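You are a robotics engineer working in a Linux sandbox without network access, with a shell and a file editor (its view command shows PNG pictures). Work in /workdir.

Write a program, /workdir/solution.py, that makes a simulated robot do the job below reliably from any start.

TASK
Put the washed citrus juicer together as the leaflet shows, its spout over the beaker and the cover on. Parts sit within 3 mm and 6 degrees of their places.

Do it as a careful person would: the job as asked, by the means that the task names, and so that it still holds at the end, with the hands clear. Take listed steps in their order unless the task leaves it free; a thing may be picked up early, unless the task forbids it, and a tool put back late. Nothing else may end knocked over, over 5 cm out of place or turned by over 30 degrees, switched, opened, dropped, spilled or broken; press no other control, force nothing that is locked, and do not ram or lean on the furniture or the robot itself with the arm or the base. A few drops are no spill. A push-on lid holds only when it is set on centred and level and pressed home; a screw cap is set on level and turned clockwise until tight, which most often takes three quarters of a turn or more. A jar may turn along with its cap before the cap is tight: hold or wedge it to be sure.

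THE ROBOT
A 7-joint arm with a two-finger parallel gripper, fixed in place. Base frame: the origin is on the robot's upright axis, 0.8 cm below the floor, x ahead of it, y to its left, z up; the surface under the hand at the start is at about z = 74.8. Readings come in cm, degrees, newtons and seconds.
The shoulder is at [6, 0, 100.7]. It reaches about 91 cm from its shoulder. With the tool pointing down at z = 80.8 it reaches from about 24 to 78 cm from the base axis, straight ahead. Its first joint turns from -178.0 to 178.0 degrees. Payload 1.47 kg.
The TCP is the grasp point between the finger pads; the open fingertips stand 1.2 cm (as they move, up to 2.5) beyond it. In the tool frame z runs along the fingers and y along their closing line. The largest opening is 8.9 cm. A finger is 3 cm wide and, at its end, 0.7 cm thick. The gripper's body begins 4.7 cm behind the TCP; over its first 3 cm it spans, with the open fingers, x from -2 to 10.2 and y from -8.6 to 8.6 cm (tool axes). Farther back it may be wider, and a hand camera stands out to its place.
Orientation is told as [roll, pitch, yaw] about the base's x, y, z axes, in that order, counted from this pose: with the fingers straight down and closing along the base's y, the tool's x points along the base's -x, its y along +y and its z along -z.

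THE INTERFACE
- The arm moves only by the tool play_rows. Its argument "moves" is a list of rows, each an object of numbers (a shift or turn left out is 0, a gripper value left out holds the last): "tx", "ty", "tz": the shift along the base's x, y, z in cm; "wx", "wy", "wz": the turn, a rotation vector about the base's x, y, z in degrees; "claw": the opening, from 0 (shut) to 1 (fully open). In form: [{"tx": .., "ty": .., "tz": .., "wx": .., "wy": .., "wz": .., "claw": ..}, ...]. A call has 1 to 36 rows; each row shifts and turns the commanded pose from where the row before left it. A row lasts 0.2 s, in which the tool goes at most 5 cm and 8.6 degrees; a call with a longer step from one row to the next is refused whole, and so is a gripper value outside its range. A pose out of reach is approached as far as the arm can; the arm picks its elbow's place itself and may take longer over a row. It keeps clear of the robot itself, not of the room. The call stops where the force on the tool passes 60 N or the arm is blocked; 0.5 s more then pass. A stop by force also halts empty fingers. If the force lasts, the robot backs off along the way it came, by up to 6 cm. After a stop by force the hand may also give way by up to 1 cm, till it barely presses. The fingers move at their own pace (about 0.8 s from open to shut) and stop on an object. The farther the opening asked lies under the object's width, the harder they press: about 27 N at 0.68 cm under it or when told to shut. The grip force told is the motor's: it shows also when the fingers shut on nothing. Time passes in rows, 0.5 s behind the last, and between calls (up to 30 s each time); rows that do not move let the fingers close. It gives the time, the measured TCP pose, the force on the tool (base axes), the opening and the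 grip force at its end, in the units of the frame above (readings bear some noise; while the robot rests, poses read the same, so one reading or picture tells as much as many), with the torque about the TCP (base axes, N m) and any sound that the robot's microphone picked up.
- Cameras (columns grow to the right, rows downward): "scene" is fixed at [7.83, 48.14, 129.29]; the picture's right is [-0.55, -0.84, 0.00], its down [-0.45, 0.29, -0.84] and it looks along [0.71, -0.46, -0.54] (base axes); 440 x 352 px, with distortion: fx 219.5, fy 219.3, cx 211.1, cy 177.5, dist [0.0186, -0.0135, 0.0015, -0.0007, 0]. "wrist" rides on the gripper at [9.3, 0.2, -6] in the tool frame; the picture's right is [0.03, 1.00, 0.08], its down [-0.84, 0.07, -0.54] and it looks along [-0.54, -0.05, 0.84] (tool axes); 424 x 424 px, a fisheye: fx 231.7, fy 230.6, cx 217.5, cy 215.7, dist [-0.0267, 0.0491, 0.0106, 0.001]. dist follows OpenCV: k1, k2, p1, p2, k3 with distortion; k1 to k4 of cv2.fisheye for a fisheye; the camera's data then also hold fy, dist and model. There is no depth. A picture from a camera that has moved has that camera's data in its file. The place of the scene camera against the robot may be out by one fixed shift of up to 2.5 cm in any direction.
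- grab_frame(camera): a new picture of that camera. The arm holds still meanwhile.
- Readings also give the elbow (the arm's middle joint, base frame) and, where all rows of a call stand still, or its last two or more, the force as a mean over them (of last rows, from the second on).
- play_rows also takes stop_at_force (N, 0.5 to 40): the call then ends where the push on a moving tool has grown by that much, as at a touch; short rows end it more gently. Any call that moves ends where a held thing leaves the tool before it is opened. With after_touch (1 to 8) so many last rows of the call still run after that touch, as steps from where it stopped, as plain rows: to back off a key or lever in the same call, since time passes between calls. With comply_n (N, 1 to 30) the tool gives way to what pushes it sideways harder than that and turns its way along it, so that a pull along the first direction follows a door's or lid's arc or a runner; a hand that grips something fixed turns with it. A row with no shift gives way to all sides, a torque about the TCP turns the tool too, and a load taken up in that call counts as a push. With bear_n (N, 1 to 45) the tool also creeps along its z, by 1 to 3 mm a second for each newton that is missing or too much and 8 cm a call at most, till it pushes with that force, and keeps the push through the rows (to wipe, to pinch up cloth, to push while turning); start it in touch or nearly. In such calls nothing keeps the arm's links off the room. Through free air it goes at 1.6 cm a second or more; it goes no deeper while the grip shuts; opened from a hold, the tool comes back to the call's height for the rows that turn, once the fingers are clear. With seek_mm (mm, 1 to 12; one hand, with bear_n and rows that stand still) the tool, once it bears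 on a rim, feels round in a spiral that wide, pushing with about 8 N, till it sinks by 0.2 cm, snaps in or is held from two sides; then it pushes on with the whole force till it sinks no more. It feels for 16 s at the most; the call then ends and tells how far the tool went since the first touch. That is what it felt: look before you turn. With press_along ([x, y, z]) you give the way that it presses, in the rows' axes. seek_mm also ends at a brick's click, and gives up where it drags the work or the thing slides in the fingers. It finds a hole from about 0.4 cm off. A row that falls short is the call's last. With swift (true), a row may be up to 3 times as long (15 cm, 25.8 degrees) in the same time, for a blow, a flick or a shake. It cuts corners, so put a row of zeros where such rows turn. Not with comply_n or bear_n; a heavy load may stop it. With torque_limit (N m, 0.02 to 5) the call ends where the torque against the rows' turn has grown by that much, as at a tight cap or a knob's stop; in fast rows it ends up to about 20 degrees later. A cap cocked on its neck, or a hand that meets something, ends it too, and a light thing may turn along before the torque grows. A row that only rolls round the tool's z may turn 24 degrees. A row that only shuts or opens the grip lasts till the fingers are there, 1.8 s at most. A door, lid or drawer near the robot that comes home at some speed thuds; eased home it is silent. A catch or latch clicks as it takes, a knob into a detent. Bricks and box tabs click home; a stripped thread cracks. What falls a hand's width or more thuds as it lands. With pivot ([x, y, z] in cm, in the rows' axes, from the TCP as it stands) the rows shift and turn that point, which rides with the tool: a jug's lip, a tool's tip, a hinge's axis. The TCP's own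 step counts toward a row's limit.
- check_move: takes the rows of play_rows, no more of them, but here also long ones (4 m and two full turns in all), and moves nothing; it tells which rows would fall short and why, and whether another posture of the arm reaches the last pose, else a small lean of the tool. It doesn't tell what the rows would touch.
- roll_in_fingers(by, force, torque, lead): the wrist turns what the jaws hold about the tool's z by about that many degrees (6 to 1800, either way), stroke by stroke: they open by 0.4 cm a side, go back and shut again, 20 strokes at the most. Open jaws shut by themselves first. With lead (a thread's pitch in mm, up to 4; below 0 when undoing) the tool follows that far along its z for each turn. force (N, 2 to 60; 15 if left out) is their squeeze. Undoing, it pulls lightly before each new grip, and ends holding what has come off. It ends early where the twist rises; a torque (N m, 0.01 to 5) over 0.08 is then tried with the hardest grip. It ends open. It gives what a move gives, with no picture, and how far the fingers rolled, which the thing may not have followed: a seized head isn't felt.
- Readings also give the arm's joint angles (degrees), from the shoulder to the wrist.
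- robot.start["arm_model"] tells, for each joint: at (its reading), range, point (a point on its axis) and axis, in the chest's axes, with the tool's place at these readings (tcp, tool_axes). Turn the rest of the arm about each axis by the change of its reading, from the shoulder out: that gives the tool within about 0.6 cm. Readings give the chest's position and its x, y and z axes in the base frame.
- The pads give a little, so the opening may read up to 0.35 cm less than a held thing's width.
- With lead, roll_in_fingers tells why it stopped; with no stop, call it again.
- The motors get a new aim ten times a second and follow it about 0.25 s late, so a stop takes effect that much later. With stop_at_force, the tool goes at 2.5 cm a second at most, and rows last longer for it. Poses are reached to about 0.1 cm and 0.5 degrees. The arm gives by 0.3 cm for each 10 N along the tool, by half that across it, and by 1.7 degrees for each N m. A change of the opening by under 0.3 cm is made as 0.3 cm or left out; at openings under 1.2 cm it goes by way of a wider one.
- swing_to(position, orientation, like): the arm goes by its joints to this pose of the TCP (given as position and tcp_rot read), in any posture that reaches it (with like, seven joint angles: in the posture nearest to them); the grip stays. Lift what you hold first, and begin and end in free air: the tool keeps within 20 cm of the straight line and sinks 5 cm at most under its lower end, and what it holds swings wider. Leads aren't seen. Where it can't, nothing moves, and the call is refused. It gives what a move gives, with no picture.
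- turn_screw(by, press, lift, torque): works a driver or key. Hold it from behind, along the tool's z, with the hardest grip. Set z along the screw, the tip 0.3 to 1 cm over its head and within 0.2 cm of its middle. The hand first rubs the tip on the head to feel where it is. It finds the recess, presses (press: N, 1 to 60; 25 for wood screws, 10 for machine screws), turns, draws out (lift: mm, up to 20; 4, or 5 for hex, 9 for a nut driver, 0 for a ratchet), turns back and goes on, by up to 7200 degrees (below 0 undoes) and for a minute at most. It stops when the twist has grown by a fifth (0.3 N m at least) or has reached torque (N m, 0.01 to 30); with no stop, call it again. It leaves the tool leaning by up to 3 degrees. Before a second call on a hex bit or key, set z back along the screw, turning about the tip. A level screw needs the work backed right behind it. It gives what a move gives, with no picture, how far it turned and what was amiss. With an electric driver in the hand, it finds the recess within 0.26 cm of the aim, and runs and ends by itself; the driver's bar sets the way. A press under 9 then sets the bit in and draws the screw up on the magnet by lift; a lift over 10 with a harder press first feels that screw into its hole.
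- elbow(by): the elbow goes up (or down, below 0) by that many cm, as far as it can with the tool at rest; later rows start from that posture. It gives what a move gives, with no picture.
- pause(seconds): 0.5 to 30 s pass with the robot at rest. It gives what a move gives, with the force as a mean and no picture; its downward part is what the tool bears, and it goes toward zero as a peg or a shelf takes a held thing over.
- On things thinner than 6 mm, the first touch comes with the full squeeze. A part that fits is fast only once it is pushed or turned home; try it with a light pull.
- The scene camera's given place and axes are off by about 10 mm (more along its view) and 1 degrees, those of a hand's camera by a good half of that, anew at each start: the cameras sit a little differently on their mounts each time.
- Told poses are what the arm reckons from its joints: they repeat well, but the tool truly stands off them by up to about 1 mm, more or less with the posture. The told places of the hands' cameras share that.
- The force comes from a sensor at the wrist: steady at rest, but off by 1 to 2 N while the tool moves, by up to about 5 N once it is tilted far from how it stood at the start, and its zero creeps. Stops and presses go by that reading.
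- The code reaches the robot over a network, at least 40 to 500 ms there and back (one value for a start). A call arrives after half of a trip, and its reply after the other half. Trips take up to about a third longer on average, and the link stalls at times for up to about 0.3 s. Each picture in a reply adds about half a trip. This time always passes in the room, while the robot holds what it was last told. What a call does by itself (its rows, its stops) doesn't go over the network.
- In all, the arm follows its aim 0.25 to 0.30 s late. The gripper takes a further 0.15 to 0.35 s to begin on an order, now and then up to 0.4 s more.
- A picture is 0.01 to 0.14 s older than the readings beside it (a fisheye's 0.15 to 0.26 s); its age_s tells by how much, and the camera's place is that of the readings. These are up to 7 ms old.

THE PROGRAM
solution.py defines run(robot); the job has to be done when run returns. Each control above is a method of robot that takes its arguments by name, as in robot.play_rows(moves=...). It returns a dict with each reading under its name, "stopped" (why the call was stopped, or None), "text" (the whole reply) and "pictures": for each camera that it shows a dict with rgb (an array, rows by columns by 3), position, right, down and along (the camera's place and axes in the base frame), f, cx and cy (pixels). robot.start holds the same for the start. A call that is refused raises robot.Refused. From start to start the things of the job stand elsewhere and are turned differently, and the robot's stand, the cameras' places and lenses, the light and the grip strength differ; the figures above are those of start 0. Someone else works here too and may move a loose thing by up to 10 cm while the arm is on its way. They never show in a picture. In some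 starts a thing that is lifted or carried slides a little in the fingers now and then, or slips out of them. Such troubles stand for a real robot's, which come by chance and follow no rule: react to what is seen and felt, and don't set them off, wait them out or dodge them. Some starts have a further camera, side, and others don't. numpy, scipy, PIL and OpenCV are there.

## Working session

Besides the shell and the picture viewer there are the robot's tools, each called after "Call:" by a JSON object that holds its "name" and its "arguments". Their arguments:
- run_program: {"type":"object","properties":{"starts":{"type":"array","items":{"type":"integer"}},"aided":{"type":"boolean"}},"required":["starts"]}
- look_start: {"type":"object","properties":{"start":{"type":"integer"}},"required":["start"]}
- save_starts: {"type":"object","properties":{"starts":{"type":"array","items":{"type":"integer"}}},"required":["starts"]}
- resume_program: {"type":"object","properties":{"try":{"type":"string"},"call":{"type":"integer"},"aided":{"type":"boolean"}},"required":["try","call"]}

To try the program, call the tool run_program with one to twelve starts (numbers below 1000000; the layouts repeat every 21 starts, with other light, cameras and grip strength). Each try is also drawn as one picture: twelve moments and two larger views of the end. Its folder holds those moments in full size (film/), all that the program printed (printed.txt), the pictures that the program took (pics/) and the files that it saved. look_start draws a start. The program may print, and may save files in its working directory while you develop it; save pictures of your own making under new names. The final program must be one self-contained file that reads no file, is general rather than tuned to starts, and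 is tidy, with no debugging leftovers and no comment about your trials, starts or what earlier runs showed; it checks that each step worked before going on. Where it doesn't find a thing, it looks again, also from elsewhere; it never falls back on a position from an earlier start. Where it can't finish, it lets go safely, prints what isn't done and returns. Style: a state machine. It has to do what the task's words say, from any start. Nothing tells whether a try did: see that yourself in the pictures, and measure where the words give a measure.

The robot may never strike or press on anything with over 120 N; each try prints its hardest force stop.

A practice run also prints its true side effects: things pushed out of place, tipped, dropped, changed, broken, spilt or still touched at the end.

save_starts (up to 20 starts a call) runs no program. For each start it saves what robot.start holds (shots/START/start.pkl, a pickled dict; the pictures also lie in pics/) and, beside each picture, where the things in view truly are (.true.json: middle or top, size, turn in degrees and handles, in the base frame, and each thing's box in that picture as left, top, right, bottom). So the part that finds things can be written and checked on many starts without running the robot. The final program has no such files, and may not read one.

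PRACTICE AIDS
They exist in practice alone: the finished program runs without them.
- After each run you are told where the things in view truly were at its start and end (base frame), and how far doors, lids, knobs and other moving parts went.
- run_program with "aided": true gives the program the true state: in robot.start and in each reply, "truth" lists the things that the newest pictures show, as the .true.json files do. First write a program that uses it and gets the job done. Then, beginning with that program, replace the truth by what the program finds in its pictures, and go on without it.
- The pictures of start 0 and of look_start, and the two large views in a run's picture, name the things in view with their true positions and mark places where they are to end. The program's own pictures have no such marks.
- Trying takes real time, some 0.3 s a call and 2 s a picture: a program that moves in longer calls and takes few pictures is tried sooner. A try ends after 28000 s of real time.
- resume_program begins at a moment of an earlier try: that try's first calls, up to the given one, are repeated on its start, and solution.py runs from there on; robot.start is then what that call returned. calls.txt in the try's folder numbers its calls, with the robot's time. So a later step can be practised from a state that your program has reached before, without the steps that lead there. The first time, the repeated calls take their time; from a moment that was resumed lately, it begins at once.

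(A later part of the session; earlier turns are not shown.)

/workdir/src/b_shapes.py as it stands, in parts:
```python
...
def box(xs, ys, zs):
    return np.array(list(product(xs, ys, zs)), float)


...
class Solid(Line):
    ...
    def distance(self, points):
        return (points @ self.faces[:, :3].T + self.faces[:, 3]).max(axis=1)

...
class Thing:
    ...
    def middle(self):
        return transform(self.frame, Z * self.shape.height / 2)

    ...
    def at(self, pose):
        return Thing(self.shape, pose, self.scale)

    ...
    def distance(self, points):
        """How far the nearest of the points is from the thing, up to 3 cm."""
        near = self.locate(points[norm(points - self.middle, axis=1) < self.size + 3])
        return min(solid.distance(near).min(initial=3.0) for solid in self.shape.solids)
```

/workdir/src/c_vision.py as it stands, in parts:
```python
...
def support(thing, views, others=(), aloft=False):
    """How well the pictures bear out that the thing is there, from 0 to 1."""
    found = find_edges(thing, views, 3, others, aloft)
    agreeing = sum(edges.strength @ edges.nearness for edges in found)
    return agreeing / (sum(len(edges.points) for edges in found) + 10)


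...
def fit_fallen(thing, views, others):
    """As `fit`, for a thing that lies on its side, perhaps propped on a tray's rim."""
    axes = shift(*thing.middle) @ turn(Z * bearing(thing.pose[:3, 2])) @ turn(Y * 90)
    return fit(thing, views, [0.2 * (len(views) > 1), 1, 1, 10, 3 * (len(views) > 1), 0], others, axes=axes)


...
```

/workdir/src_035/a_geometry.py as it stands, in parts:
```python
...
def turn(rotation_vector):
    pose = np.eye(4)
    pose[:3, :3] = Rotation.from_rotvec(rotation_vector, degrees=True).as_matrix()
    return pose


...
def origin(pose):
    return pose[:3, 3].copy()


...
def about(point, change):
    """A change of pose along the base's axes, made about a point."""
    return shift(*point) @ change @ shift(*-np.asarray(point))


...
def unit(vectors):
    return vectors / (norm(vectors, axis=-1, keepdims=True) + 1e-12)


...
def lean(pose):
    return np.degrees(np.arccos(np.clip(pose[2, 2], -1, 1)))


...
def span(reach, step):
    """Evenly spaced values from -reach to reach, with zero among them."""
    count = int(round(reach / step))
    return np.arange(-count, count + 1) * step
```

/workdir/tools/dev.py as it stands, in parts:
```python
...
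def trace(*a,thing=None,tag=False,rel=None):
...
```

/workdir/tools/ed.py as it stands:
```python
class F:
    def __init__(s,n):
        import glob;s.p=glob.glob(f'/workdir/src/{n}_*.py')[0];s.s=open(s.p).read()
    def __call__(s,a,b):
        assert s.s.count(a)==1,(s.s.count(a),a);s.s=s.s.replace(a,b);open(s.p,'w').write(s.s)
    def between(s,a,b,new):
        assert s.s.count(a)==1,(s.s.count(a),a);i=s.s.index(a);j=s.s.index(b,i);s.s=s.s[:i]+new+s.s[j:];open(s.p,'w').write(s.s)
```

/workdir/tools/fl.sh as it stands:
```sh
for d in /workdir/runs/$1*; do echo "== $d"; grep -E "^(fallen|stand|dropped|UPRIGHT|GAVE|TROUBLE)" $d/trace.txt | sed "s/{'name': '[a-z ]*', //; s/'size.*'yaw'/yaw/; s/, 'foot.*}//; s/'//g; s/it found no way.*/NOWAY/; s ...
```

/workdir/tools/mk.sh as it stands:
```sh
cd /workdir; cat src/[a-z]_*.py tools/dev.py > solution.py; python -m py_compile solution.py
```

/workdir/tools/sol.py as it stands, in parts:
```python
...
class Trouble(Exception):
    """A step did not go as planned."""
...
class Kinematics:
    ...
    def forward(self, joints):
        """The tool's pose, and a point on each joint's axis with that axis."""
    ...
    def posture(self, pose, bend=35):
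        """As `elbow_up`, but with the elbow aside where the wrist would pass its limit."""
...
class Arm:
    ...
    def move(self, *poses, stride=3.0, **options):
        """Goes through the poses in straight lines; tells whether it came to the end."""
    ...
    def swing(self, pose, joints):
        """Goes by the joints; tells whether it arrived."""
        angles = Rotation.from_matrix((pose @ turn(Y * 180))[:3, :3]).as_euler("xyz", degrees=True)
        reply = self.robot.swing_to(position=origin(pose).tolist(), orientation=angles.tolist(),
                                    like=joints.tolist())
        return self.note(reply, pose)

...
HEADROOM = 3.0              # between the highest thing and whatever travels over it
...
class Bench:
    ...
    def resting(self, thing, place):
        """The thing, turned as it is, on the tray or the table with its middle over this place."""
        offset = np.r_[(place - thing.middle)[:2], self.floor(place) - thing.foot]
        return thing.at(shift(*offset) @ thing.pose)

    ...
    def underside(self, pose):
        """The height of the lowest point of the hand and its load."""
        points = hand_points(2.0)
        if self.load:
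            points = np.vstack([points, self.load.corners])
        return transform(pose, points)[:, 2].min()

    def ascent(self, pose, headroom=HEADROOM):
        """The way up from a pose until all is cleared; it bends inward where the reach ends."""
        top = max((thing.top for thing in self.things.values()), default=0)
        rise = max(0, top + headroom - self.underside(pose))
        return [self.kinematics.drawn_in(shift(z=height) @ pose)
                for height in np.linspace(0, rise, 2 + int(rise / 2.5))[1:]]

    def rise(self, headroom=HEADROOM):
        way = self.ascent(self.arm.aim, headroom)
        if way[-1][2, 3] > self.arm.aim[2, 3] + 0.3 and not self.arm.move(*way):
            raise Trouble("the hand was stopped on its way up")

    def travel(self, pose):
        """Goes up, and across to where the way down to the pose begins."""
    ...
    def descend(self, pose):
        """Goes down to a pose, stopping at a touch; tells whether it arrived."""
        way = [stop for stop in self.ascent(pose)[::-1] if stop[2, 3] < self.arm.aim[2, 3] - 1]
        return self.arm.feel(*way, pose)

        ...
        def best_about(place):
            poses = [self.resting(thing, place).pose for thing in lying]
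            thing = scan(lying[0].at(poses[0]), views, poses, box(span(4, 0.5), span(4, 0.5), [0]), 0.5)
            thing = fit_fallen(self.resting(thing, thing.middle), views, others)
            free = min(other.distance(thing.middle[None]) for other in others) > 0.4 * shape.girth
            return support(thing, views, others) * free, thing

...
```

```bash
cd /workdir && ls; ls runs 2>/dev/null | tail -8; sh tools/fl.sh 038 | cut -c1-170 | head -120
```

```text
__pycache__
pics
runs
shots
solution.py
src
src_021
src_028
src_035
start0
tools
v
036_start138
037_start127
037_start135
037_start138
038_start127
038_start135
038_start138
038_start143
== /workdir/runs/038_start127
T take the large reamer is not where it was
dropped large reamer centre: [44.7, 30.0, 75.7], yaw: 45.0, tilt: 115 [46.07 30.72 79.4 ]
fallen large reamer [0.23 0.24 0.25 0.27 0.91] [44.71 30.16 75.71] 116
stand large reamer 4.2 3.0 tilt 60 width 5.4 7.4 [ 63.37 -30.18  77.  ] 96
UPRIGHT large reamer centre: [63.3, -29.7, 76.1], yaw: -75.0, tilt: 0
6 T carry NOWAY
dropped small reamer centre: [42.8, 20.7, 75.0], yaw: 164.0, tilt: 124 [46.47 25.7  78.86]
fallen small reamer [0.17 0.2  0.2  0.66 0.77] [42.85 20.81 75.05] 125
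stand small reamer 4.4 1.2 tilt 0 width 3.6 5.6 [47.1  18.22 75.08] 26
fallen small reamer [0.14 0.15 0.15 0.18 0.86] [47.16 18.39 75.05] 125
stand small reamer 19.9 0.6 tilt 60 width 3.6 5.0 [48.56 30.88 76.07] 96
UPRIGHT small reamer centre: [48.5, 29.8, 75.3], yaw: -165.0, tilt: 0
dropped drive shaft centre: [50.9, -27.4, 74.8], yaw: 31.0, tilt: 83 [ 53.41 -30.72  78.64]
fallen drive shaft [0.15 0.29 0.45 0.72 0.84] [ 50.99 -27.42  74.7 ] 86
stand drive shaft 11.3 8.6 tilt 0 width 6.7 8.7 [49.38 20.91 74.73] 32
fallen drive shaft [0.13 0.31 0.37 0.38 0.91] [49.31 21.01 74.51] 90
stand drive shaft 8.7 3.2 tilt 60 width 1.6 3.6 [46.89 20.71 77.03] 96
UPRIGHT drive shaft centre: [46.9, 20.8, 77.0], yaw: 46.0, tilt: 0
dropped juice beaker centre: [51.3, -29.5, 76.0], yaw: -152.0, tilt: 88 [ 53.38 -30.73  78.81]
fallen juice beaker [0.32 0.34 0.34 0.54 0.82] [ 51.37 -29.4   76.06] 88
stand juice beaker 5.3 3.0 tilt 60 width 5.1 7.1 [ 56.02 -33.1   76.56] 96
UPRIGHT juice beaker centre: [55.6, -33.8, 76.5], yaw: -77.0, tilt: 0
== /workdir/runs/038_start135
dropped large reamer centre: [58.3, 37.1, 76.4], yaw: -16.0, tilt: 115 [58.09 38.41 79.96]
fallen large reamer [0.23 0.24 0.24 0.24 0.89] [58.42 37.14 76.33] 116
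stand large reamer 3.1 5.8 tilt 60 width 5.7 7.7 [58.84 43.34 77.78] 96
T put_back NOWAY
T carry NOWAY
UPRIGHT large reamer centre: [59.4, 42.3, 76.8], yaw: -165.0, tilt: 0
2 T carry NOWAY
T find_juicer NOWAY
dropped small reamer centre: [71.0, -23.5, 75.7], yaw: 4.0, tilt: 124 [ 73.45 -18.34  79.49]
fallen small reamer [0.31 0.34 0.36 0.38 0.85] [ 71.07 -23.5   75.72] 124
stand small reamer 9.5 3.1 tilt 0 width 3.8 4.8 [59.51 30.61 75.76] 19
fallen small reamer [0.14 0.15 0.16 0.24 0.75] [58.22 30.96 75.62] 124
stand small reamer 5.9 1.8 tilt 60 width 3.8 4.8 [55.96 23.55 76.79] 96
T take the hand met something at the small reamer
stand small reamer 20.9 1.8 tilt 60 width 3.8 4.8 [55.96 23.55 76.79] 96
T take the hand met something at the small reamer
stand small reamer 2.3 2.9 tilt 0 width 3.8 5.8 [55.96 23.55 75.75] 17
fallen small reamer [0.17 0.17 0.21 0.23 0.54] [53.52 24.54 75.65] 122
stand small reamer 4.2 0.9 tilt 0 width 3.8 5.8 [59.51 30.61 75.76] 16
T approach the small reamer is not where it was
GAVE UP small reamer centre: [54.2, 23.7, 75.7], yaw: 9.0, tilt: 124
dropped drive shaft centre: [54.2, 29.5, 75.1], yaw: 146.0, tilt: 90 [56.71 28.51 79.22]
fallen drive shaft [0.08 0.14 0.28 0.37 0.85] [54.28 29.48 75.1 ] 90
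stand drive shaft 54.0 2.0 tilt 0 width 1.7 2.7 [56.68 28.5  75.19] 20
fallen drive shaft [0.1  0.24 0.29 0.29 0.91] [56.74 28.49 75.05] 90
stand drive shaft 5.6 3.2 tilt 60 width 1.7 3.7 [56.32 26.02 77.82] 96
2 T put_back NOWAY
2 T find_juicer NOWAY
T put_back NOWAY
GAVE UP drive shaft centre: [56.7, 28.5, 95.8], yaw: 120.0, tilt: 90
dropped juice beaker centre: [59.0, 25.5, 76.8], yaw: 88.0, tilt: 87 [59.2  28.06 83.05]
fallen juice beaker [0.28 0.29 0.29 0.32 0.34] [54.08 24.12 76.6 ] 88
fallen juice beaker [0.31 0.34 0.36 0.36 0.41] [60.34 22.77 77.11] 91
T find_part the juice beaker is not to be seen
fallen juice beaker [0.3  0.31 0.31 0.32 0.35] [54.53 23.74 76.53] 90
fallen juice beaker [0.31 0.35 0.38 0.38 0.69] [59.22 25.5  76.9 ] 91
stand juice beaker 7.3 3.0 tilt 60 width 5.4 6.8 [57.04 30.97 77.33] 96
UPRIGHT juice beaker centre: [56.8, 31.2, 77.3], yaw: 138.0, tilt: 0
== /workdir/runs/038_start138
dropped large reamer centre: [26.4, 46.4, 76.9], yaw: 158.0, tilt: 83 [29.27 51.49 83.4 ]
fallen large reamer [0.25 0.34 0.34 0.5  0.5 ] [26.37 44.99 76.25] 132
fallen large reamer [0.2  0.21 0.21 0.28 0.65] [26.4  44.69 76.17] 133
stand large reamer 3.6 4.4 tilt 60 width 5.5 7.5 [32.78 52.18 77.99] 96
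T approach the large reamer is not where it was
fallen large reamer [0.11 0.11 0.16 0.26 0.56] [26.46 45.43 76.66] 115
fallen large reamer [0.18 0.25 0.28 0.3  0.55] [26.4  44.71 76.25] 132
T find_part the large reamer is not to be seen
fallen large reamer [0.09 0.1  0.18 0.28 0.57] [26.43 45.45 76.57] 114
fallen large reamer [0.17 0.28 0.3  0.34 0.55] [26.43 44.74 76.25] 132
T find_part the large reamer is not to be seen
GAVE UP large reamer centre: [26.4, 46.4, 76.9], yaw: 158.0, tilt: 83
T carry NOWAY
2 T find_juicer NOWAY
dropped small reamer centre: [26.0, 50.7, 75.7], yaw: -73.0, tilt: 124 [27.19 52.9  80.07]
fallen small reamer [0.19 0.27 0.27 0.31 0.71] [26.17 51.77 75.69] 125
stand small reamer 3.9 1.6 tilt 0 width 3.6 5.6 [32.78 52.18 75.74] 16
T take the small reamer is not where it was
fallen small reamer [0.23 0.26 0.27 0.32 0.86] [25.98 50.72 75.58] 125
stand small reamer 7.8 5.0 tilt 60 width 3.6 5.6 [32.78 52.18 76.75] 96
T take the hand met something at the small reamer
stand small reamer 22.7 5.0 tilt 60 width 3.6 5.6 [32.78 52.18 76.75] 96
T take the hand met something at the small reamer
stand small reamer 6.4 2.0 tilt 0 width 3.6 5.6 [32.78 52.18 75.75] 16
UPRIGHT small reamer centre: [32.4, 52.4, 75.7], yaw: -136.0, tilt: 123
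dropped drive shaft centre: [60.3, 21.5, 75.2], yaw: 120.0, tilt: 90 [61.31 21.79 79.16]
fallen drive shaft [0.06 0.17 0.24 0.26 0.85] [60.33 21.51 75.2 ] 90
stand drive shaft 48.3 1.4 tilt 0 width 1.6 2.6 [65.11 20.41 75.19] 29
fallen drive shaft [0.33 0.34 0.51 0.56 0.87] [65.06 20.51 75.26] 89
stand drive shaft 3.8 3.2 tilt 60 width 1.6 3.6 [65.89 25.95 77.72] 96
UPRIGHT drive shaft centre: [65.9, 26.0, 77.8], yaw: 105.0, tilt: 0
dropped juice beaker centre: [60.0, 19.3, 77.1], yaw: 71.0, tilt: 80 [61.65 19.79 79.03]
fallen juice beaker [0.32 0.32 0.33 0.34 0.74] [59.97 19.28 77.05] 82
stand juice beaker 6.5 3.0 tilt 60 width 5.2 7.2 [25.17 54.35 77.25] 96
UPRIGHT juice beaker centre: [25.2, 54.2, 77.3], yaw: 30.0, tilt: 0
== /workdir/runs/038_start143
3 T carry NOWAY
dropped large reamer centre: [45.3, 29.0, 76.0], yaw: 111.0, tilt: 116 [44.81 30.8  79.46]
fallen large reamer [0.23 0.23 0.25 0.29 0.92] [45.3  29.02 75.84] 117
stand large reamer 6.5 4.6 tilt 60 width 5.6 7.6 [47.33 33.25 77.21] 96
UPRIGHT large reamer centre: [47.9, 31.7, 76.4], yaw: 94.0, tilt: 0
3 T carry NOWAY
dropped small reamer centre: [42.3, 18.2, 75.3], yaw: -16.0, tilt: 124 [44.61 18.26 79.08]
fallen small reamer [0.19 0.19 0.21 0.36 0.67] [42.36 18.23 75.15] 124
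stand small reamer 7.7 6.3 tilt 60 width 3.7 5.7 [ 63.11 -25.38  76.23] 96
T put_back NOWAY
T carry NOWAY
UPRIGHT small reamer centre: [62.8, -25.6, 75.6], yaw: 134.0, tilt: 0
6 T carry NOWAY
dropped drive shaft centre: [65.6, -35.5, 74.7], yaw: -40.0, tilt: 90 [ 50.69 -26.83  78.66]
fallen drive shaft [0.08 0.1  0.26 0.29 0.81] [ 65.56 -35.51  74.66] 90
stand drive shaft 10.2 9.8 tilt 0 width 6.9 8.3 [44.63 20.79 74.65] 25
T take the drive shaft is not where it was
fallen drive shaft [0.57 0.59 0.59 0.63 0.64] [ 78.33 -51.12  74.13] 89
3 T plan_stand_up there is no way to stand the drive shaft up
GAVE UP drive shaft centre: [65.6, -35.5, 74.7], yaw: -40.0, tilt: 90
3 T carry NOWAY
```

```bash
cd /workdir/tools && cat > /tmp/e1.py <<'EOF'
from ed import F
e=F('e')
e.between('''    def travel(self, pose):''','''    def descend(self, pose):''','''    def travel(self, pose):
        """Goes up, and across to where the way down to the pose begins.

        A tool that slants a lot is held steeper on the way, as it would sag too far in a swing.
        """
        def steepened(pose):
            excess = max(180 - lean(pose) - STEEP, 0)
            return about(origin(pose), turn(unit(np.cross(Z, pose[:3, 2])) * excess)) @ pose

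        def tilt_to(pose):
            if not self.arm.move(self.ascent(pose, HEADROOM + 1)[-1]):
                raise Trouble("the hand was stopped as it tilted")

        if 180 - lean(self.arm.aim) > STEEP + 1:
            self.rise(HEADROOM + 1)
            tilt_to(steepened(self.arm.aim))
        self.swing_over(steepened(pose))
        if 180 - lean(pose) > STEEP + 1:
            tilt_to(pose)

    def swing_over(self, pose):
        for headroom in (HEADROOM, HEADROOM + 6):
            self.rise(headroom)
            goal = self.ascent(pose, headroom)[-1]
            joints = self.kinematics.posture(goal)
            if joints is None:
                raise Trouble("no posture of the arm suits")
            heights = [self.underside(self.kinematics.forward(between)[0])
                       for between in np.linspace(self.arm.joints, joints, 12)]
            if min(heights) > min(heights[0], heights[-1]) - HEADROOM / 2:
                break
        if not self.arm.swing(goal, joints):
            raise Trouble("the hand was stopped on its way across")

''')
e('''SQUARE = (''','''STEEP = 42                  # the largest tilt at which the tool is swung about
SQUARE = (''')
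e('''            thing = fit_fallen(self.resting(thing, thing.middle), views, others)
            free = min(other.distance(thing.middle[None]) for other in others) > 0.4 * shape.girth
            return support(thing, views, others) * free, thing

        found = [best_about(place) for place in middle + box(span(16, 8), span(16, 8), [0])]
''','''            return [settled(thing.at(turn(Z * flip) @ thing.pose), thing.middle) for flip in (0, 180)]

        def settled(thing, place):
            thing = fit_fallen(self.resting(thing, place), views, others)
            free = min(other.distance(thing.middle[None]) for other in others) > 0.4 * shape.girth
            return support(thing, views, others) * free, thing

        found = sum((best_about(place) for place in middle + box(span(16, 8), span(16, 8), [0])), [])
''')
e('''        if score > shape.proof:
            self.things[name], self.sightings[name] = thing, list(views)
''','''        if score > FALLEN_PROOF:
            self.things[name], self.sightings[name] = thing, list(views)
''')
e('''SQUARE = (''','''FALLEN_PROOF = 0.65         # the support from which a fallen part counts as found
SQUARE = (''')
f=F('f')
f("(thing.foot + 0.25 - tips[2])","(thing.foot + 0.4 - tips[2])")
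EOF
python3 /tmp/e1.py; cd ..; grep -n "def unit" -A4 src/a_geometry.py; grep -n "def about" -A4 src/a_geometry.py; grep -n "def lean" -A4 src/a_geometry.py; grep -h "no way there" runs/038_start127/printed.txt | head -2; grep -l "no way" runs/0[0-3][0-5]_*/printed.txt
```

```text
80:def unit(vectors):
81-    return vectors / (norm(vectors, axis=-1, keepdims=True) + 1e-12)
82-
83-
84-def yaw(pose):
58:def about(point, change):
59-    """A change of pose along the base's axes, made about a point."""
60-    return shift(*point) @ change @ shift(*-np.asarray(point))
61-
62-
89:def lean(pose):
90-    return np.degrees(np.arccos(np.clip(pose[2, 2], -1, 1)))
91-
92-
93-def tool_axes(heading, tilt=0.0):
carry: it found no way there; nothing moved
carry: it found no way there; nothing moved
runs/011_start3/printed.txtTraceback (most recent call last):
  File "/tmp/e1.py", line 1, in <module>
    from ed import F
ModuleNotFoundError: No module named 'ed'
```

```bash
cd /workdir/tools && PYTHONPATH=. python3 /tmp/e1.py && cd .. && cat src/[a-z]_*.py tools/dev.py tools/exp.py > solution.py && python3 -c "import solution"
```

```text
(no output)
```

Call:
{"name": "run_program", "arguments": {"starts": [127,135,138,143], "aided": true}}

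```text
start 127: the program ran to its end; ended at 922 s after 469 calls; force stops 0; side effects: none; picture: runs/039_start127/film.png
truly, at the start (base frame, cm): juicer motor middle [56.6, -2.2, 78.8], turned -76.0 degrees; drip pan middle [48.1, 19.0, 74.5], turned -46.0 degrees; drip grid middle [45.3, 30.9, 74.9], turned -174.0 degrees; juice beaker middle [56.8, 16.0, 76.5], turned -93.0 degrees; drive shaft middle [46.1, -28.9, 77.0], turned 133.0 degrees; juice bowl middle [63.5, 27.8, 76.1], turned -156.0 degrees; pulp strainer middle [51.0, -41.8, 74.5], turned -97.0 degrees; small reamer middle [54.4, -29.4, 75.3], turned -124.0 degrees; large reamer middle [64.5, -29.2, 76.1], turned 130.0 degrees; dust cover middle [66.1, -43.8, 77.6], turned -91.0 degrees; parts tray middle [58.6, -38.2, 73.9], turned -87.0 degrees
truly, at the end (base frame, cm): juicer motor middle [56.6, -2.2, 78.8], turned -75.0 degrees; drip pan middle [50.0, -4.0, 74.8], turned -166.0 degrees; drip grid middle [50.0, -4.0, 75.7], turned 104.0 degrees; juice beaker middle [51.5, 18.7, 76.1], turned -47.0 degrees; drive shaft middle [46.3, 25.6, 74.4], turned 0.0 degrees; juice bowl middle [63.5, 27.8, 76.1], turned -156.0 degrees; pulp strainer middle [51.0, -41.8, 74.5], turned -97.0 degrees; small reamer middle [48.6, 24.3, 75.0], turned 6.0 degrees; large reamer middle [63.4, -29.8, 76.1], turned 75.0 degrees; dust cover middle [66.1, -43.8, 77.6], turned -91.0 degrees; parts tray middle [56.5, 24.0, 73.9], turned -85.0 degrees
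take: the small reamer is not where it was
take: the small reamer is not where it was
take: the small reamer is not where it was
take: the small reamer is not where it was
take: the hand met something at the drive shaft
take: the hand met something at the drive shaft
take: the hand met something at the drive shaft
put_back: it found no way there; nothing moved
find_juicer: it found no way there; nothing moved
put_back: it found no way there; nothing moved
find_juicer: it found no way there; nothing moved
find_juicer: it found no way there; nothing moved
put_back: it found no way there; nothing moved
Not done: juice beaker, drive shaft, juice bowl, pulp strainer, small reamer, large reamer, dust cover

start 135: the program ran to its end; ended at 961 s after 442 calls; force stops 0; side effects: none; picture: runs/039_start135/film.png
truly, at the start (base frame, cm): juicer motor middle [62.4, 2.7, 79.8], turned 121.0 degrees; drip pan middle [58.7, 38.9, 75.1], turned -108.0 degrees; drip grid middle [58.3, 28.1, 75.6], turned -130.0 degrees; juice beaker middle [68.4, 25.6, 77.3], turned -136.0 degrees; drive shaft middle [52.5, -14.5, 77.8], turned 11.0 degrees; juice bowl middle [75.7, 34.0, 76.8], turned -120.0 degrees; pulp strainer middle [53.4, -29.1, 75.2], turned -69.0 degrees; small reamer middle [58.4, -14.8, 76.0], turned -155.0 degrees; large reamer middle [65.9, -20.4, 76.8], turned -8.0 degrees; dust cover middle [69.0, -33.3, 78.5], turned 37.0 degrees
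truly, at the end (base frame, cm): juicer motor middle [62.4, 2.7, 79.8], turned 121.0 degrees; drip pan middle [68.5, 6.3, 75.5], turned 31.0 degrees; drip grid middle [68.5, 6.3, 76.4], turned -59.0 degrees; juice beaker middle [63.6, 22.7, 77.3], turned -10.0 degrees; drive shaft middle [62.9, -21.6, 77.8], turned 76.0 degrees; juice bowl middle [75.7, 34.0, 76.8], turned -120.0 degrees; pulp strainer middle [53.4, -29.1, 75.2], turned -69.0 degrees; small reamer middle [59.7, 42.2, 76.0], turned -120.0 degrees; large reamer middle [58.5, 28.7, 76.8], turned -152.0 degrees; dust cover middle [69.0, -33.3, 78.5], turned 37.0 degrees; parts tray middle [68.4, 32.0, 74.5], turned -98.0 degrees; teal t-shirt middle [94.8, 19.3, 78.2], its own corners (two of the hem, then the upper outer ends) [[85.4, 19.4, 74.4], [96.1, 21.0, 74.0], [85.4, 7.4, 75.0], [88.7, 26.0, 74.0]], the middle of its top edge [105.5, 14.7, 74.3], 12% lying open
put_back: it found no way there; nothing moved
Not done: juice beaker, drive shaft, juice bowl, pulp strainer, small reamer, large reamer, dust cover

start 138: the program ran to its end; ended at 922 s after 497 calls; force stops 0; side effects: none; picture: runs/039_start138/film.png
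truly, at the start (base frame, cm): juicer motor middle [51.8, 44.4, 79.6], turned -19.0 degrees; drip pan middle [32.6, 51.8, 75.2], turned 43.0 degrees; drip grid middle [22.6, 57.9, 75.7], turned 8.0 degrees; juice beaker middle [68.3, 32.9, 77.3], turned 23.0 degrees; drive shaft middle [61.3, 21.8, 77.8], turned 159.0 degrees; juice bowl middle [33.2, 66.1, 76.8], turned 52.0 degrees; pulp strainer middle [73.3, 13.7, 75.2], turned -24.0 degrees; small reamer middle [65.8, 26.3, 76.0], turned -49.0 degrees; large reamer middle [40.5, 56.6, 76.8], turned -86.0 degrees; dust cover middle [78.9, 27.1, 78.4], turned -7.0 degrees
truly, at the end (base frame, cm): juicer motor middle [51.8, 44.4, 79.6], turned -19.0 degrees; drip pan middle [49.5, 37.8, 75.6], turned -109.0 degrees; drip grid middle [49.5, 37.7, 76.4], turned -19.0 degrees; juice beaker middle [36.0, 50.5, 76.8], turned -32.0 degrees; juice bowl middle [36.2, 66.6, 76.8], turned 52.0 degrees; small reamer middle [26.1, 43.3, 75.3], turned 120.0 degrees; large reamer middle [24.8, 55.8, 76.8], turned -166.0 degrees; parts tray middle [32.9, 61.2, 74.6], turned -34.0 degrees; teal t-shirt middle [57.0, 77.7, 78.3], its own corners (two of the hem, then the upper outer ends) [[51.4, 70.1, 74.4], [56.3, 79.7, 74.1], [61.2, 63.0, 75.1], [47.9, 76.6, 74.0]], the middle of its top edge [67.0, 83.7, 74.4], 12% lying open
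approach: things are not as they seemed
put_back: it found no way there; nothing moved
find_part: the small reamer is not to be seen
find_part: the small reamer is not to be seen
find_part: the small reamer is not to be seen
put_back: it found no way there; nothing moved
find_part: the juice beaker is not to be seen
find_part: the juice beaker is not to be seen
Not done: juice beaker, drive shaft, juice bowl, pulp strainer, small reamer, large reamer, dust cover

start 143: the program ran to its end; ended at 1041 s after 555 calls; force stops 0; side effects: none; picture: runs/039_start143/film.png
truly, at the start (base frame, cm): juicer motor middle [63.6, -4.3, 79.2], turned -12.0 degrees; drip pan middle [48.5, 30.1, 74.7], turned -4.0 degrees; drip grid middle [46.2, 19.9, 75.2], turned 83.0 degrees; juice beaker middle [55.0, 18.0, 76.8], turned 94.0 degrees; drive shaft middle [53.6, -26.5, 77.3], turned 35.0 degrees; juice bowl middle [72.3, -38.2, 76.4], turned -173.0 degrees; pulp strainer middle [55.6, -43.5, 74.8], turned 143.0 degrees; small reamer middle [59.2, -26.2, 75.6], turned -87.0 degrees; large reamer middle [69.5, -25.9, 76.4], turned 143.0 degrees; dust cover middle [62.8, 29.2, 78.0], turned 65.0 degrees
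truly, at the end (base frame, cm): juicer motor middle [63.5, -4.4, 79.2], turned -13.0 degrees; drip pan middle [61.9, -11.3, 75.1], turned -12.0 degrees; drip grid middle [62.0, -11.3, 76.0], turned -12.0 degrees; juice beaker middle [44.7, 20.9, 76.8], turned -172.0 degrees; drive shaft middle [50.7, -26.8, 77.3], turned 64.0 degrees; juice bowl middle [72.3, -38.2, 76.4], turned -173.0 degrees; pulp strainer middle [55.6, -43.5, 74.8], turned 143.0 degrees; small reamer middle [62.8, -25.2, 75.6], turned 45.0 degrees; large reamer middle [47.4, 32.9, 76.4], turned -136.0 degrees; dust cover middle [62.8, 29.2, 78.0], turned 65.0 degrees; parts tray middle [57.1, 25.7, 74.1], turned -91.0 degrees
carry: it found no way there; nothing moved
put_back: it found no way there; nothing moved
put_back: it found no way there; nothing moved
carry: it found no way there; nothing moved
carry: it found no way there; nothing moved
carry: it found no way there; nothing moved
carry: it found no way there; nothing moved
carry: it found no way there; nothing moved
carry: it found no way there; nothing moved
carry: it found no way there; nothing moved
Not done: juice beaker, drive shaft, juice bowl, pulp strainer, small reamer, large reamer, dust cover
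```

```bash
cd /workdir && cat tools/dev.py | head -60; grep -n -i "refus\|no way" -B2 runs/039_start127/calls.txt | cut -c1-330 | head -30
```

```text
# ---- development only ----
import pickle, time, traceback
np.set_printoptions(suppress=True,precision=2,linewidth=200,legacy='1.25')
OUT=open('trace.txt','w');TAG=[''];LAST=[None]
def true_pose(n):
    T=SPY.truth;t=T.get('juicer motor' if n=='motor' else n)
    if not t or 'juicer motor' not in T:return None,None
    s=T['juicer motor']['size'][1]/22.2
    return shift(t['centre'][0],t['centre'][1],t['foot_top_z'][0])@turn(Z*t['yaw'])@shift(0,s*{'motor':4.3,'juice bowl':1.92}.get(n,0)),t
def trace(*a,thing=None,tag=False,rel=None):
    if tag:TAG[0]=' '.join(a[1:])
    if thing and thing[1]:
        n,th=thing;n=n or JOB.part.name;P,t=true_pose(n)
        if SPY.log:SPY.log[-1].setdefault('est',[]).append((a[0],n,th.pose))
        if P is not None:
            per={'drive shaft':60,'small reamer':60}.get(n,th.shape.period)
            d=origin(th.pose)-origin(P)
            a+=('| err',d,'tool',(d@JOB.arm.pose[:3,:3])[:2],'yaw %.1f'%(wrap(yaw(th.pose)-yaw(P),per) if per else 0),'tilt %.0f/%s'%(lean(th.pose),t['tilt']))
        else:a+=('| at',origin(th.pose),'yaw %.1f lean %.1f'%(yaw(th.pose),lean(th.pose)))
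    if rel and true_pose(rel.name)[0] is not None:
        M,t=true_pose('motor');P=inv(M)@true_pose(rel.name)[0];sc=t['size'][1]/22.2
        a+=('| TRUE rel',origin(P)/sc,'yaw %.1f'%wrap(yaw(P),rel.period or 360))
    print(*a,file=OUT,flush=True)
class Spy:
    def __init__(s,r):
        s._r=r;s.start=r.start;s.Refused=r.Refused;s.log=[];s.truth={};s.n=0;s._u(r.start)
    def _u(s,r):
        if 'position' in r:s.last=r
        for x in r.get('truth') or []: s.truth[x['name']]=x
        for c,p in (r.get('pictures') or {}).items():
            e=dict(tag='%d %s'%(s.n,TAG[0]),cam=c,pic=p,pos=s.last['position'],rot=s.last['tcp_rot'],grip=s.last['grip_width'],truth=dict(s.truth))
            if s.n:
                b=JOB.bench;e.update(mount=b.mount,things={n:(t.pose,t.scale) for n,t in b.things.items()},seated=list(b.seated),trays=[(t.pose,t.shape.corners.max(0)[:2]) for t in b.trays],load=b.load.pose if b.load else None)
            s.log.append(e)
        return r
    def __getattr__(s,k):
        def f(**kw):
            s.n+=1;r=s._u(getattr(s._r,k)(**kw))
            if k=='grab_frame':trace('      #%d pic %d'%(s.n,len(s.log)-1))
            elif k!='check_move':
                x={a:b for a,b in r.items() if a not in s.start and 'joints allow' not in a and 'stop' not in a and 'mean' not in a}
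                if k!='pause' or x:trace('      #%d %s t%.0f'%(s.n,k[:5],r['time']),r['position'],r['tcp_rot'],'F',r['contact_force'],'T',r['torque'],'w',r['grip_width'],r['gripper_force'],'q',[round(x) for x in r['joint angles']],(r['stopped'] or '').replace('the force on the tool changed by as much as was asked','TOUCH')[:60],x or '')
            return r
        return f
def run(robot):
    global SPY,JOB
    SPY=Spy(robot)
    try:JOB=Job(SPY);JOB.run()
    finally:
        pickle.dump(SPY.log,open('log.pkl','wb'));trace('calls',SPY.n,'pics',len(SPY.log),'cpu',time.process_time())
```

```bash
cd /workdir && for d in runs/039_start127 runs/039_start135 runs/039_start138; do grep -n "no way there" -B4 $d/trace.txt | grep -v "  off" | cut -c1-220 | head -9; echo; done; tail -12 runs/039_start127/calls.txt | cut -c1-260
```

```text
931-      #450 play_ t906 [45.71, 13.49, 92.72] [-0.1, 60.2, -152.9] F [-0.4, -0.7, -1.4] T [0.1, -0.12, 0.06] w 5.04 22.0 q [18, -22, 1, 157, 154, 17, -158]  
933-      #451 play_ t908 [45.68, 13.43, 93.72] [-0.1, 42.0, -152.9] F [-0.2, -0.5, -1.0] T [0.06, -0.06, 0.03] w 5.01 22.4 q [71, -22, -39, 145, 121, -17, -126]  
935:TROUBLE put_back it found no way there; nothing moved
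--
938-      #454 pic 109
939-load [0.66 0.51 0.71] [-0.01 -0.08  0.  ] | err [2.38 1.19 3.51] tool [4.33 0.03] yaw 0.0 tilt 70/69
940-STATE find_juicer juice beaker
941:TROUBLE find_juicer it found no way there; nothing moved
--

281-      #131 play_ t276 [58.5, 37.56, 93.93] [-1.7, 60.0, -124.4] F [1.4, -0.5, -1.5] T [0.17, 0.03, 0.19] w 5.72 22.2 q [25, 18, 10, 114, 113, 20, -128]  
283-      #132 play_ t278 [58.51, 37.61, 94.09] [-0.7, 42.2, -123.5] F [0.9, -0.5, -1.1] T [0.13, 0.07, 0.12] w 5.72 22.0 q [33, 17, 3, 113, 56, 17, -71]  
285:TROUBLE put_back it found no way there; nothing moved

305-      #143 play_ t255 [24.64, 52.81, 94.35] [2.0, 60.1, -95.2] F [0.2, -0.4, -0.6] T [0.07, 0.07, 0.01] w 5.57 27.1 q [78, 3, -7, 130, 140, 16, -148]  
307-      #144 play_ t257 [24.63, 52.81, 94.28] [1.1, 41.9, -96.0] F [0.2, 0.0, -0.5] T [0.03, 0.06, 0.0] w 5.57 27.7 q [78, 3, -3, 132, 61, 6, -67]  
309:TROUBLE put_back it found no way there; nothing moved
--
702-      #345 play_ t632 [32.33, 49.37, 93.4] [0.0, 41.9, -120.8] F [0.0, 0.4, 0.3] T [-0.06, 0.1, -0.02] w 1.73 21.6 q [87, 4, -28, 139, -17, -5, 19]  {'hardest press of base, trunk or arm so far': '62 N'}
704-      #346 play_ t633 [32.39, 49.34, 98.46] [-0.1, 42.0, -120.8] F [0.2, -0.3, 0.0] T [0.04, 0.08, 0.01] w 1.73 21.7 q [87, -3, -27, 136, -18, 4, 18]  {'hardest press of base, trunk or arm so far': '62 N'}
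706:TROUBLE put_back it found no way there; nothing moved

452 909.5 s pause
453 909.8 s grab_frame
454 911.7 s pause
455 912.0 s grab_frame
456 913.8 s pause
457 914.1 s grab_frame
458 916.0 s pause
459 916.3 s grab_frame
460 918.2 s pause
461 918.4 s grab_frame
462 920.7 s play_rows
463 922.4 s play_rows
```

```bash
cd /workdir && d=runs/039_start138; n=$(grep -n "hardest press" $d/trace.txt | head -1 | cut -d: -f1); sed -n "$((n-22)),$((n+6))p" $d/trace.txt | grep -v "  off" | cut -c1-240; grep -c "hardest press" runs/039*/trace.txt
```

```text
      #305 play_ t555 [61.31, 21.71, 82.01] [-0.1, -0.1, -129.9] F [0.7, 0.1, 0.5] T [-0.02, 0.11, -0.02] w 1.08 17.3 q [18, 33, 4, 96, -3, 51, -27]  
      #306 play_ t556 [61.31, 21.71, 82.01] [-0.1, -0.1, -129.9] F [0.3, -0.1, 0.3] T [0.02, 0.07, -0.02] w 2.49 0.0 q [18, 33, 4, 96, -3, 51, -27]  
      #307 play_ t559 [61.3, 21.76, 82.0] [-0.2, -0.1, -170.0] F [0.2, -0.1, 0.8] T [0.02, 0.05, -0.02] w 2.49 0.1 q [24, 33, -3, 96, 2, 51, 10]  
      #308 play_ t561 [61.31, 21.73, 82.0] [-0.2, -0.1, -169.9] F [0.2, -0.2, 0.3] T [0.03, 0.04, -0.01] w 0.97 19.7 q [24, 33, -3, 96, 2, 51, 10]  
      #309 play_ t562 [61.31, 21.73, 82.01] [-0.2, -0.1, -169.9] F [0.2, 0.0, 0.6] T [0.0, 0.05, -0.02] w 2.49 0.1 q [24, 33, -3, 96, 2, 51, 10]  
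      #310 play_ t564 [61.31, 21.73, 82.0] [-0.2, -0.1, -171.5] F [0.5, 0.1, 0.5] T [-0.03, 0.09, -0.01] w 2.49 0.0 q [24, 33, -3, 96, 2, 51, 11]  
      #311 play_ t565 [61.31, 21.73, 82.0] [-0.2, -0.1, -171.4] F [0.5, 0.0, 0.3] T [0.0, 0.08, -0.02] w 0.97 20.0 q [24, 33, -3, 96, 2, 51, 11]  
width drive shaft 0.01
STATE carry drive shaft
      #312 play_ t568 [61.28, 21.73, 96.04] [0.1, 0.1, -171.4] F [0.7, 0.1, 0.5] T [0.0, 0.1, -0.02] w 0.97 20.0 q [24, 25, -3, 86, 1, 70, 12]  
      #313 swing t570 [30.6, 48.49, 94.54] [0.2, 42.1, -120.0] F [0.3, -0.3, -0.1] T [0.03, 0.1, 0.02] w 0.97 20.0 q [47, 0, 10, 140, -39, -3, 37]  
      #314 play_ t574 [30.65, 48.51, 93.45] [0.4, 80.1, -119.6] F [0.7, -0.4, -0.2] T [0.03, 0.1, 0.07] w 0.97 20.3 q [112, 42, -51, 148, 3, -74, 32]  
      #315 play_ t580 [30.85, 48.48, 81.22] [1.2, 80.2, -119.2] F [0.5, -0.7, 0.0] T [0.01, 0.1, 0.08] w 0.97 20.6 q [102, 66, -37, 136, 16, -84, 37] stopped in row 27: the arm was blocked (hand on something ou {'the wrist leant on somethin
      #316 play_ t582 [30.86, 48.47, 81.22] [1.3, 80.2, -119.1] F [0.5, -0.7, 0.2] T [0.0, 0.11, 0.08] w 1.96 0.1 q [102, 66, -37, 136, 16, -84, 37]  {'the wrist leant on something, up to 7 N': '', 'hardest press of base, trunk or arm so fa
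      #317 play_ t583 [30.85, 48.5, 92.44] [1.2, 80.2, -119.2] F [0.6, -0.7, 0.1] T [0.03, 0.1, 0.09] w 1.96 0.2 q [111, 44, -50, 147, 4, -75, 32]  {'hardest press of base, trunk or arm so far': '62 N'}
      #318 play_ t585 [30.84, 48.51, 92.43] [1.2, 80.2, -119.2] F [0.5, -0.7, 0.0] T [0.04, 0.09, 0.08] w 8.87 0.3 q [111, 44, -50, 147, 4, -75, 32]  {'hardest press of base, trunk or arm so far': '62 N'}
runs/039_start127/trace.txt:0
runs/039_start135/trace.txt:234
runs/039_start138/trace.txt:138
runs/039_start143/trace.txt:0
```

```bash
cd /workdir && d=runs/039_start135; n=$(grep -n "hardest press" $d/trace.txt | head -1 | cut -d: -f1); sed -n "$((n-8)),$((n+1))p" $d/trace.txt | grep -v "  off" | cut -c1-330; python3 - <<'EOF'
import glob,re
for d in sorted(glob.glob('runs/03[45]_*')):
    q=[[int(x) for x in m.split(',')] for m in re.findall(r' q \[([^\]]*)\]',open(d+'/trace.txt').read())]
    print(d[-3:],min(abs(x[5]) for x in q),max(abs(x[5]) for x in q),max(abs(x[2]) for x in q),end=' | ')
EOF
sh tools/fl.sh 039 | grep -c UPRIGHT
```

```text
refound 0.94 | err [-0.05 -0.09  0.02] tool [0.11 0.02] yaw -0.3 tilt 0/0
STATE carry large reamer
      #145 swing t300 [57.59, 35.7, 93.03] [-0.1, 42.0, -149.8] F [1.0, -0.5, -0.7] T [0.09, 0.08, 0.12] w 5.72 22.2 q [29, 16, 2, 122, -39, 0, 39]  
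      #146 play_ t303 [57.59, 35.68, 93.83] [0.9, 80.0, -149.1] F [1.6, -0.1, -1.2] T [0.06, -0.06, 0.14] w 5.72 22.1 q [88, 58, -62, 132, 0, -62, 49]  
      #147 play_ t310 [57.61, 35.71, 80.25] [1.3, 80.2, -148.9] F [1.6, -0.3, -0.9] T [0.04, -0.02, 0.16] w 5.72 21.6 q [81, 79, -50, 120, 17, -68, 50]  {'the wrist leant on something, up to 22 N': ''}
      #148 play_ t312 [57.61, 35.66, 80.35] [1.9, 80.4, -148.3] F [1.4, -0.3, -0.7] T [0.05, -0.05, 0.15] w 6.75 0.0 q [81, 79, -50, 120, 18, -68, 50]  {'the wrist leant on something, up to 33 N': '', 'hardest press of base, trunk or arm so far': '33 N'}
112 22 87 15 | 113 23 100 5 | 126 23 89 23 | 128 22 103 4 | 129 23 87 11 | 131 22 84 14 | 132 22 99 15 | 140 23 102 5 | 127 21 83 20 | 130 20 99 15 | 135 22 98 7 | 136 23 101 6 | 137 21 86 17 | 138 22 91 6 | 139 20 82 9 | 141 20 89 9 | 142 21 101 4 | 143 22 109 5 | 144 22 91 8 | 145 22 86 9 | 11
```

```bash
cd /workdir/tools && cat > /tmp/e1.py <<'EOF'
from ed import F
e=F('e')
e('''        if any(joints is None for joints in postures):
            return np.inf
''','''        if any(joints is None or joints[5] < 12 or abs(joints[4]) > 88 for joints in postures):
            return np.inf                   # out of reach, or the wrist would have to flip
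''')
EOF
PYTHONPATH=. python3 /tmp/e1.py && cd .. && sh tools/fl.sh 039_start127 | cut -c1-150 | sed -n 5,40p; d=runs/039_start127; n=$(grep -n "met something at the drive" $d/trace.txt | head -1 | cut -d: -f1); sed -n "$((n-12)),$((n))p" $d/trace.txt | grep -v "  off" | cut -c1-230; n=$(grep -n "small reamer is not where" $d/trace.txt | head -1 | cut -d: -f1); sed -n "$((n-12)),$((n))p" $d/trace.txt | grep -v "  off" | cut -c1-230
```

```text
UPRIGHT large reamer centre: [63.4, -29.8, 76.1], yaw: 75.0, tilt: 0
dropped small reamer centre: [47.1, 24.1, 75.0], yaw: -8.0, tilt: 124 [46.5  25.71 79.32]
fallen small reamer [0.17 0.19 0.2  0.44 0.87] [47.15 24.19 74.94] 125
stand small reamer 0.8 1.0 tilt 0 width 3.6 5.6 [47.11 18.19 75.11] 26
T take the small reamer is not where it was
fallen small reamer [0.21 0.22 0.28 0.4  0.86] [47.15 24.2  75.02] 124
stand small reamer 0.8 1.0 tilt 0 width 3.6 5.6 [47.11 18.19 75.11] 26
T take the small reamer is not where it was
fallen small reamer [0.2  0.2  0.24 0.26 0.85] [47.14 24.21 74.97] 125
stand small reamer 0.9 1.0 tilt 0 width 3.6 5.6 [47.11 18.19 75.11] 26
T take the small reamer is not where it was
fallen small reamer [0.22 0.22 0.23 0.27 0.85] [47.16 24.2  75.  ] 124
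stand small reamer 0.9 1.0 tilt 0 width 3.6 5.6 [47.11 18.19 75.11] 26
T take the small reamer is not where it was
GAVE UP small reamer centre: [47.1, 24.1, 75.0], yaw: -8.0, tilt: 124
dropped drive shaft centre: [49.2, -30.2, 74.5], yaw: 108.0, tilt: 90 [ 46.18 -28.83  78.66]
fallen drive shaft [0.22 0.49 0.6  0.67 0.89] [ 49.22 -30.15  74.42] 90
stand drive shaft 2.7 0.5 tilt 0 width 1.6 3.0 [46.91 20.69 74.55] 26
fallen drive shaft [0.26 0.37 0.38 0.66 0.82] [53.82 17.68 74.47] 90
stand drive shaft 10.0 7.6 tilt 0 width 6.7 8.7 [46.5  25.67 74.56] 24
fallen drive shaft [0.41 0.42 0.42 0.47 0.88] [46.71 25.73 74.51] 90
stand drive shaft 5.0 3.6 tilt 60 width 1.6 3.6 [46.91 20.69 77.06] 96
T take the hand met something at the drive shaft
stand drive shaft 20.0 3.6 tilt 60 width 1.6 3.6 [46.91 20.69 77.06] 96
T take the hand met something at the drive shaft
stand drive shaft 1.6 1.8 tilt 0 width 1.6 3.6 [46.29 28.16 74.56] 23
T take the hand met something at the drive shaft
GAVE UP drive shaft centre: [46.7, 25.6, 74.5], yaw: 180.0, tilt: 90
dropped juice beaker centre: [46.7, 14.0, 76.1], yaw: -66.0, tilt: 87 [47.3  15.81 79.01]
fallen juice beaker [0.3  0.31 0.32 0.33 0.36] [46.32 12.26 76.11] 89
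fallen juice beaker [0.41 0.43 0.44 0.47 0.69] [46.71 14.05 76.09] 88
stand juice beaker 5.7 3.0 tilt 60 width 5.1 7.1 [49.4  20.89 76.59] 96
T put_back NOWAY
T find_juicer NOWAY
T put_back NOWAY
2 T find_juicer NOWAY
      #361 pic 89
track drive shaft 0.8 [-0.04 -0.01  0.  ] | err [-0.01  3.46  0.99] tool [ 2.59 -0.03] yaw 29.9 tilt 90/90
      #362 play_ t727 [46.71, 24.59, 91.13] [-0.1, 60.1, -90.3] F [-0.2, -0.4, -0.7] T [0.1, -0.03, -0.03] w 3.56 0.0 q [15, 5, -6, 135, 77, 62, -134]  
STATE take drive shaft
      #363 play_ t734 [46.73, 24.65, 79.07] [0.1, 60.1, -90.1] F [-0.4, 0.0, 1.4] T [0.17, -0.07, 0.01] w 3.56 0.0 q [12, 24, -2, 132, 86, 59, -152]  
      #365 pic 90
track drive shaft 0.85 [0.03 0.   0.  ] | err [0.02 3.46 0.99] tool [2.59 0.01] yaw 29.5 tilt 90/90
      #366 play_ t737 [46.78, 24.65, 79.07] [0.4, 60.1, -89.8] F [-0.4, 0.0, 0.6] T [0.11, -0.05, -0.03] w 3.56 0.1 q [12, 24, -2, 132, 86, 59, -152] stopped in row 2: TOUCH; the commanded pose now lies on the  
TROUBLE take the hand met something at the drive shaft
STATE take small reamer
      #183 play_ t384 [46.8, 25.05, 80.79] [0.1, -0.1, 111.1] F [-0.3, -0.4, 0.7] T [0.05, -0.05, 0.0] w 5.6 0.1 q [29, 16, 3, 126, -1, 38, 101]  
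      #185 pic 47
track small reamer 0.66 [ 0.01 -0.    0.  ] | err [-0.48  1.33  3.9 ] tool [-1.43 -0.02] yaw -2.6 tilt 125/124
      #186 play_ t388 [46.77, 25.03, 76.71] [0.5, -0.1, 110.1] F [-0.6, 0.4, 0.2] T [-0.07, -0.11, -0.01] w 5.6 0.0 q [29, 21, 2, 126, -1, 33, 102]  
      #188 pic 48
track small reamer 0.39 [-0.1   0.03  0.  ] | err [-0.58  1.37  3.9 ] tool [-1.49  0.11] yaw -1.2 tilt 125/124
TROUBLE take the small reamer is not where it was
```

```bash
cd /workdir/tools && cat > /tmp/e1.py <<'EOF'
from ed import F
e=F('e')
e('''        if score < thing.shape.check:
            raise Trouble(f"the {name} is not where it was")''','''        if score < thing.shape.check * (0.7 if thing.fallen else 1):
            raise Trouble(f"the {name} is not where it was")''')
EOF
PYTHONPATH=. python3 /tmp/e1.py && cd .. && sh tools/mk.sh && cp -r src src_039
```

```text
(no output)
```

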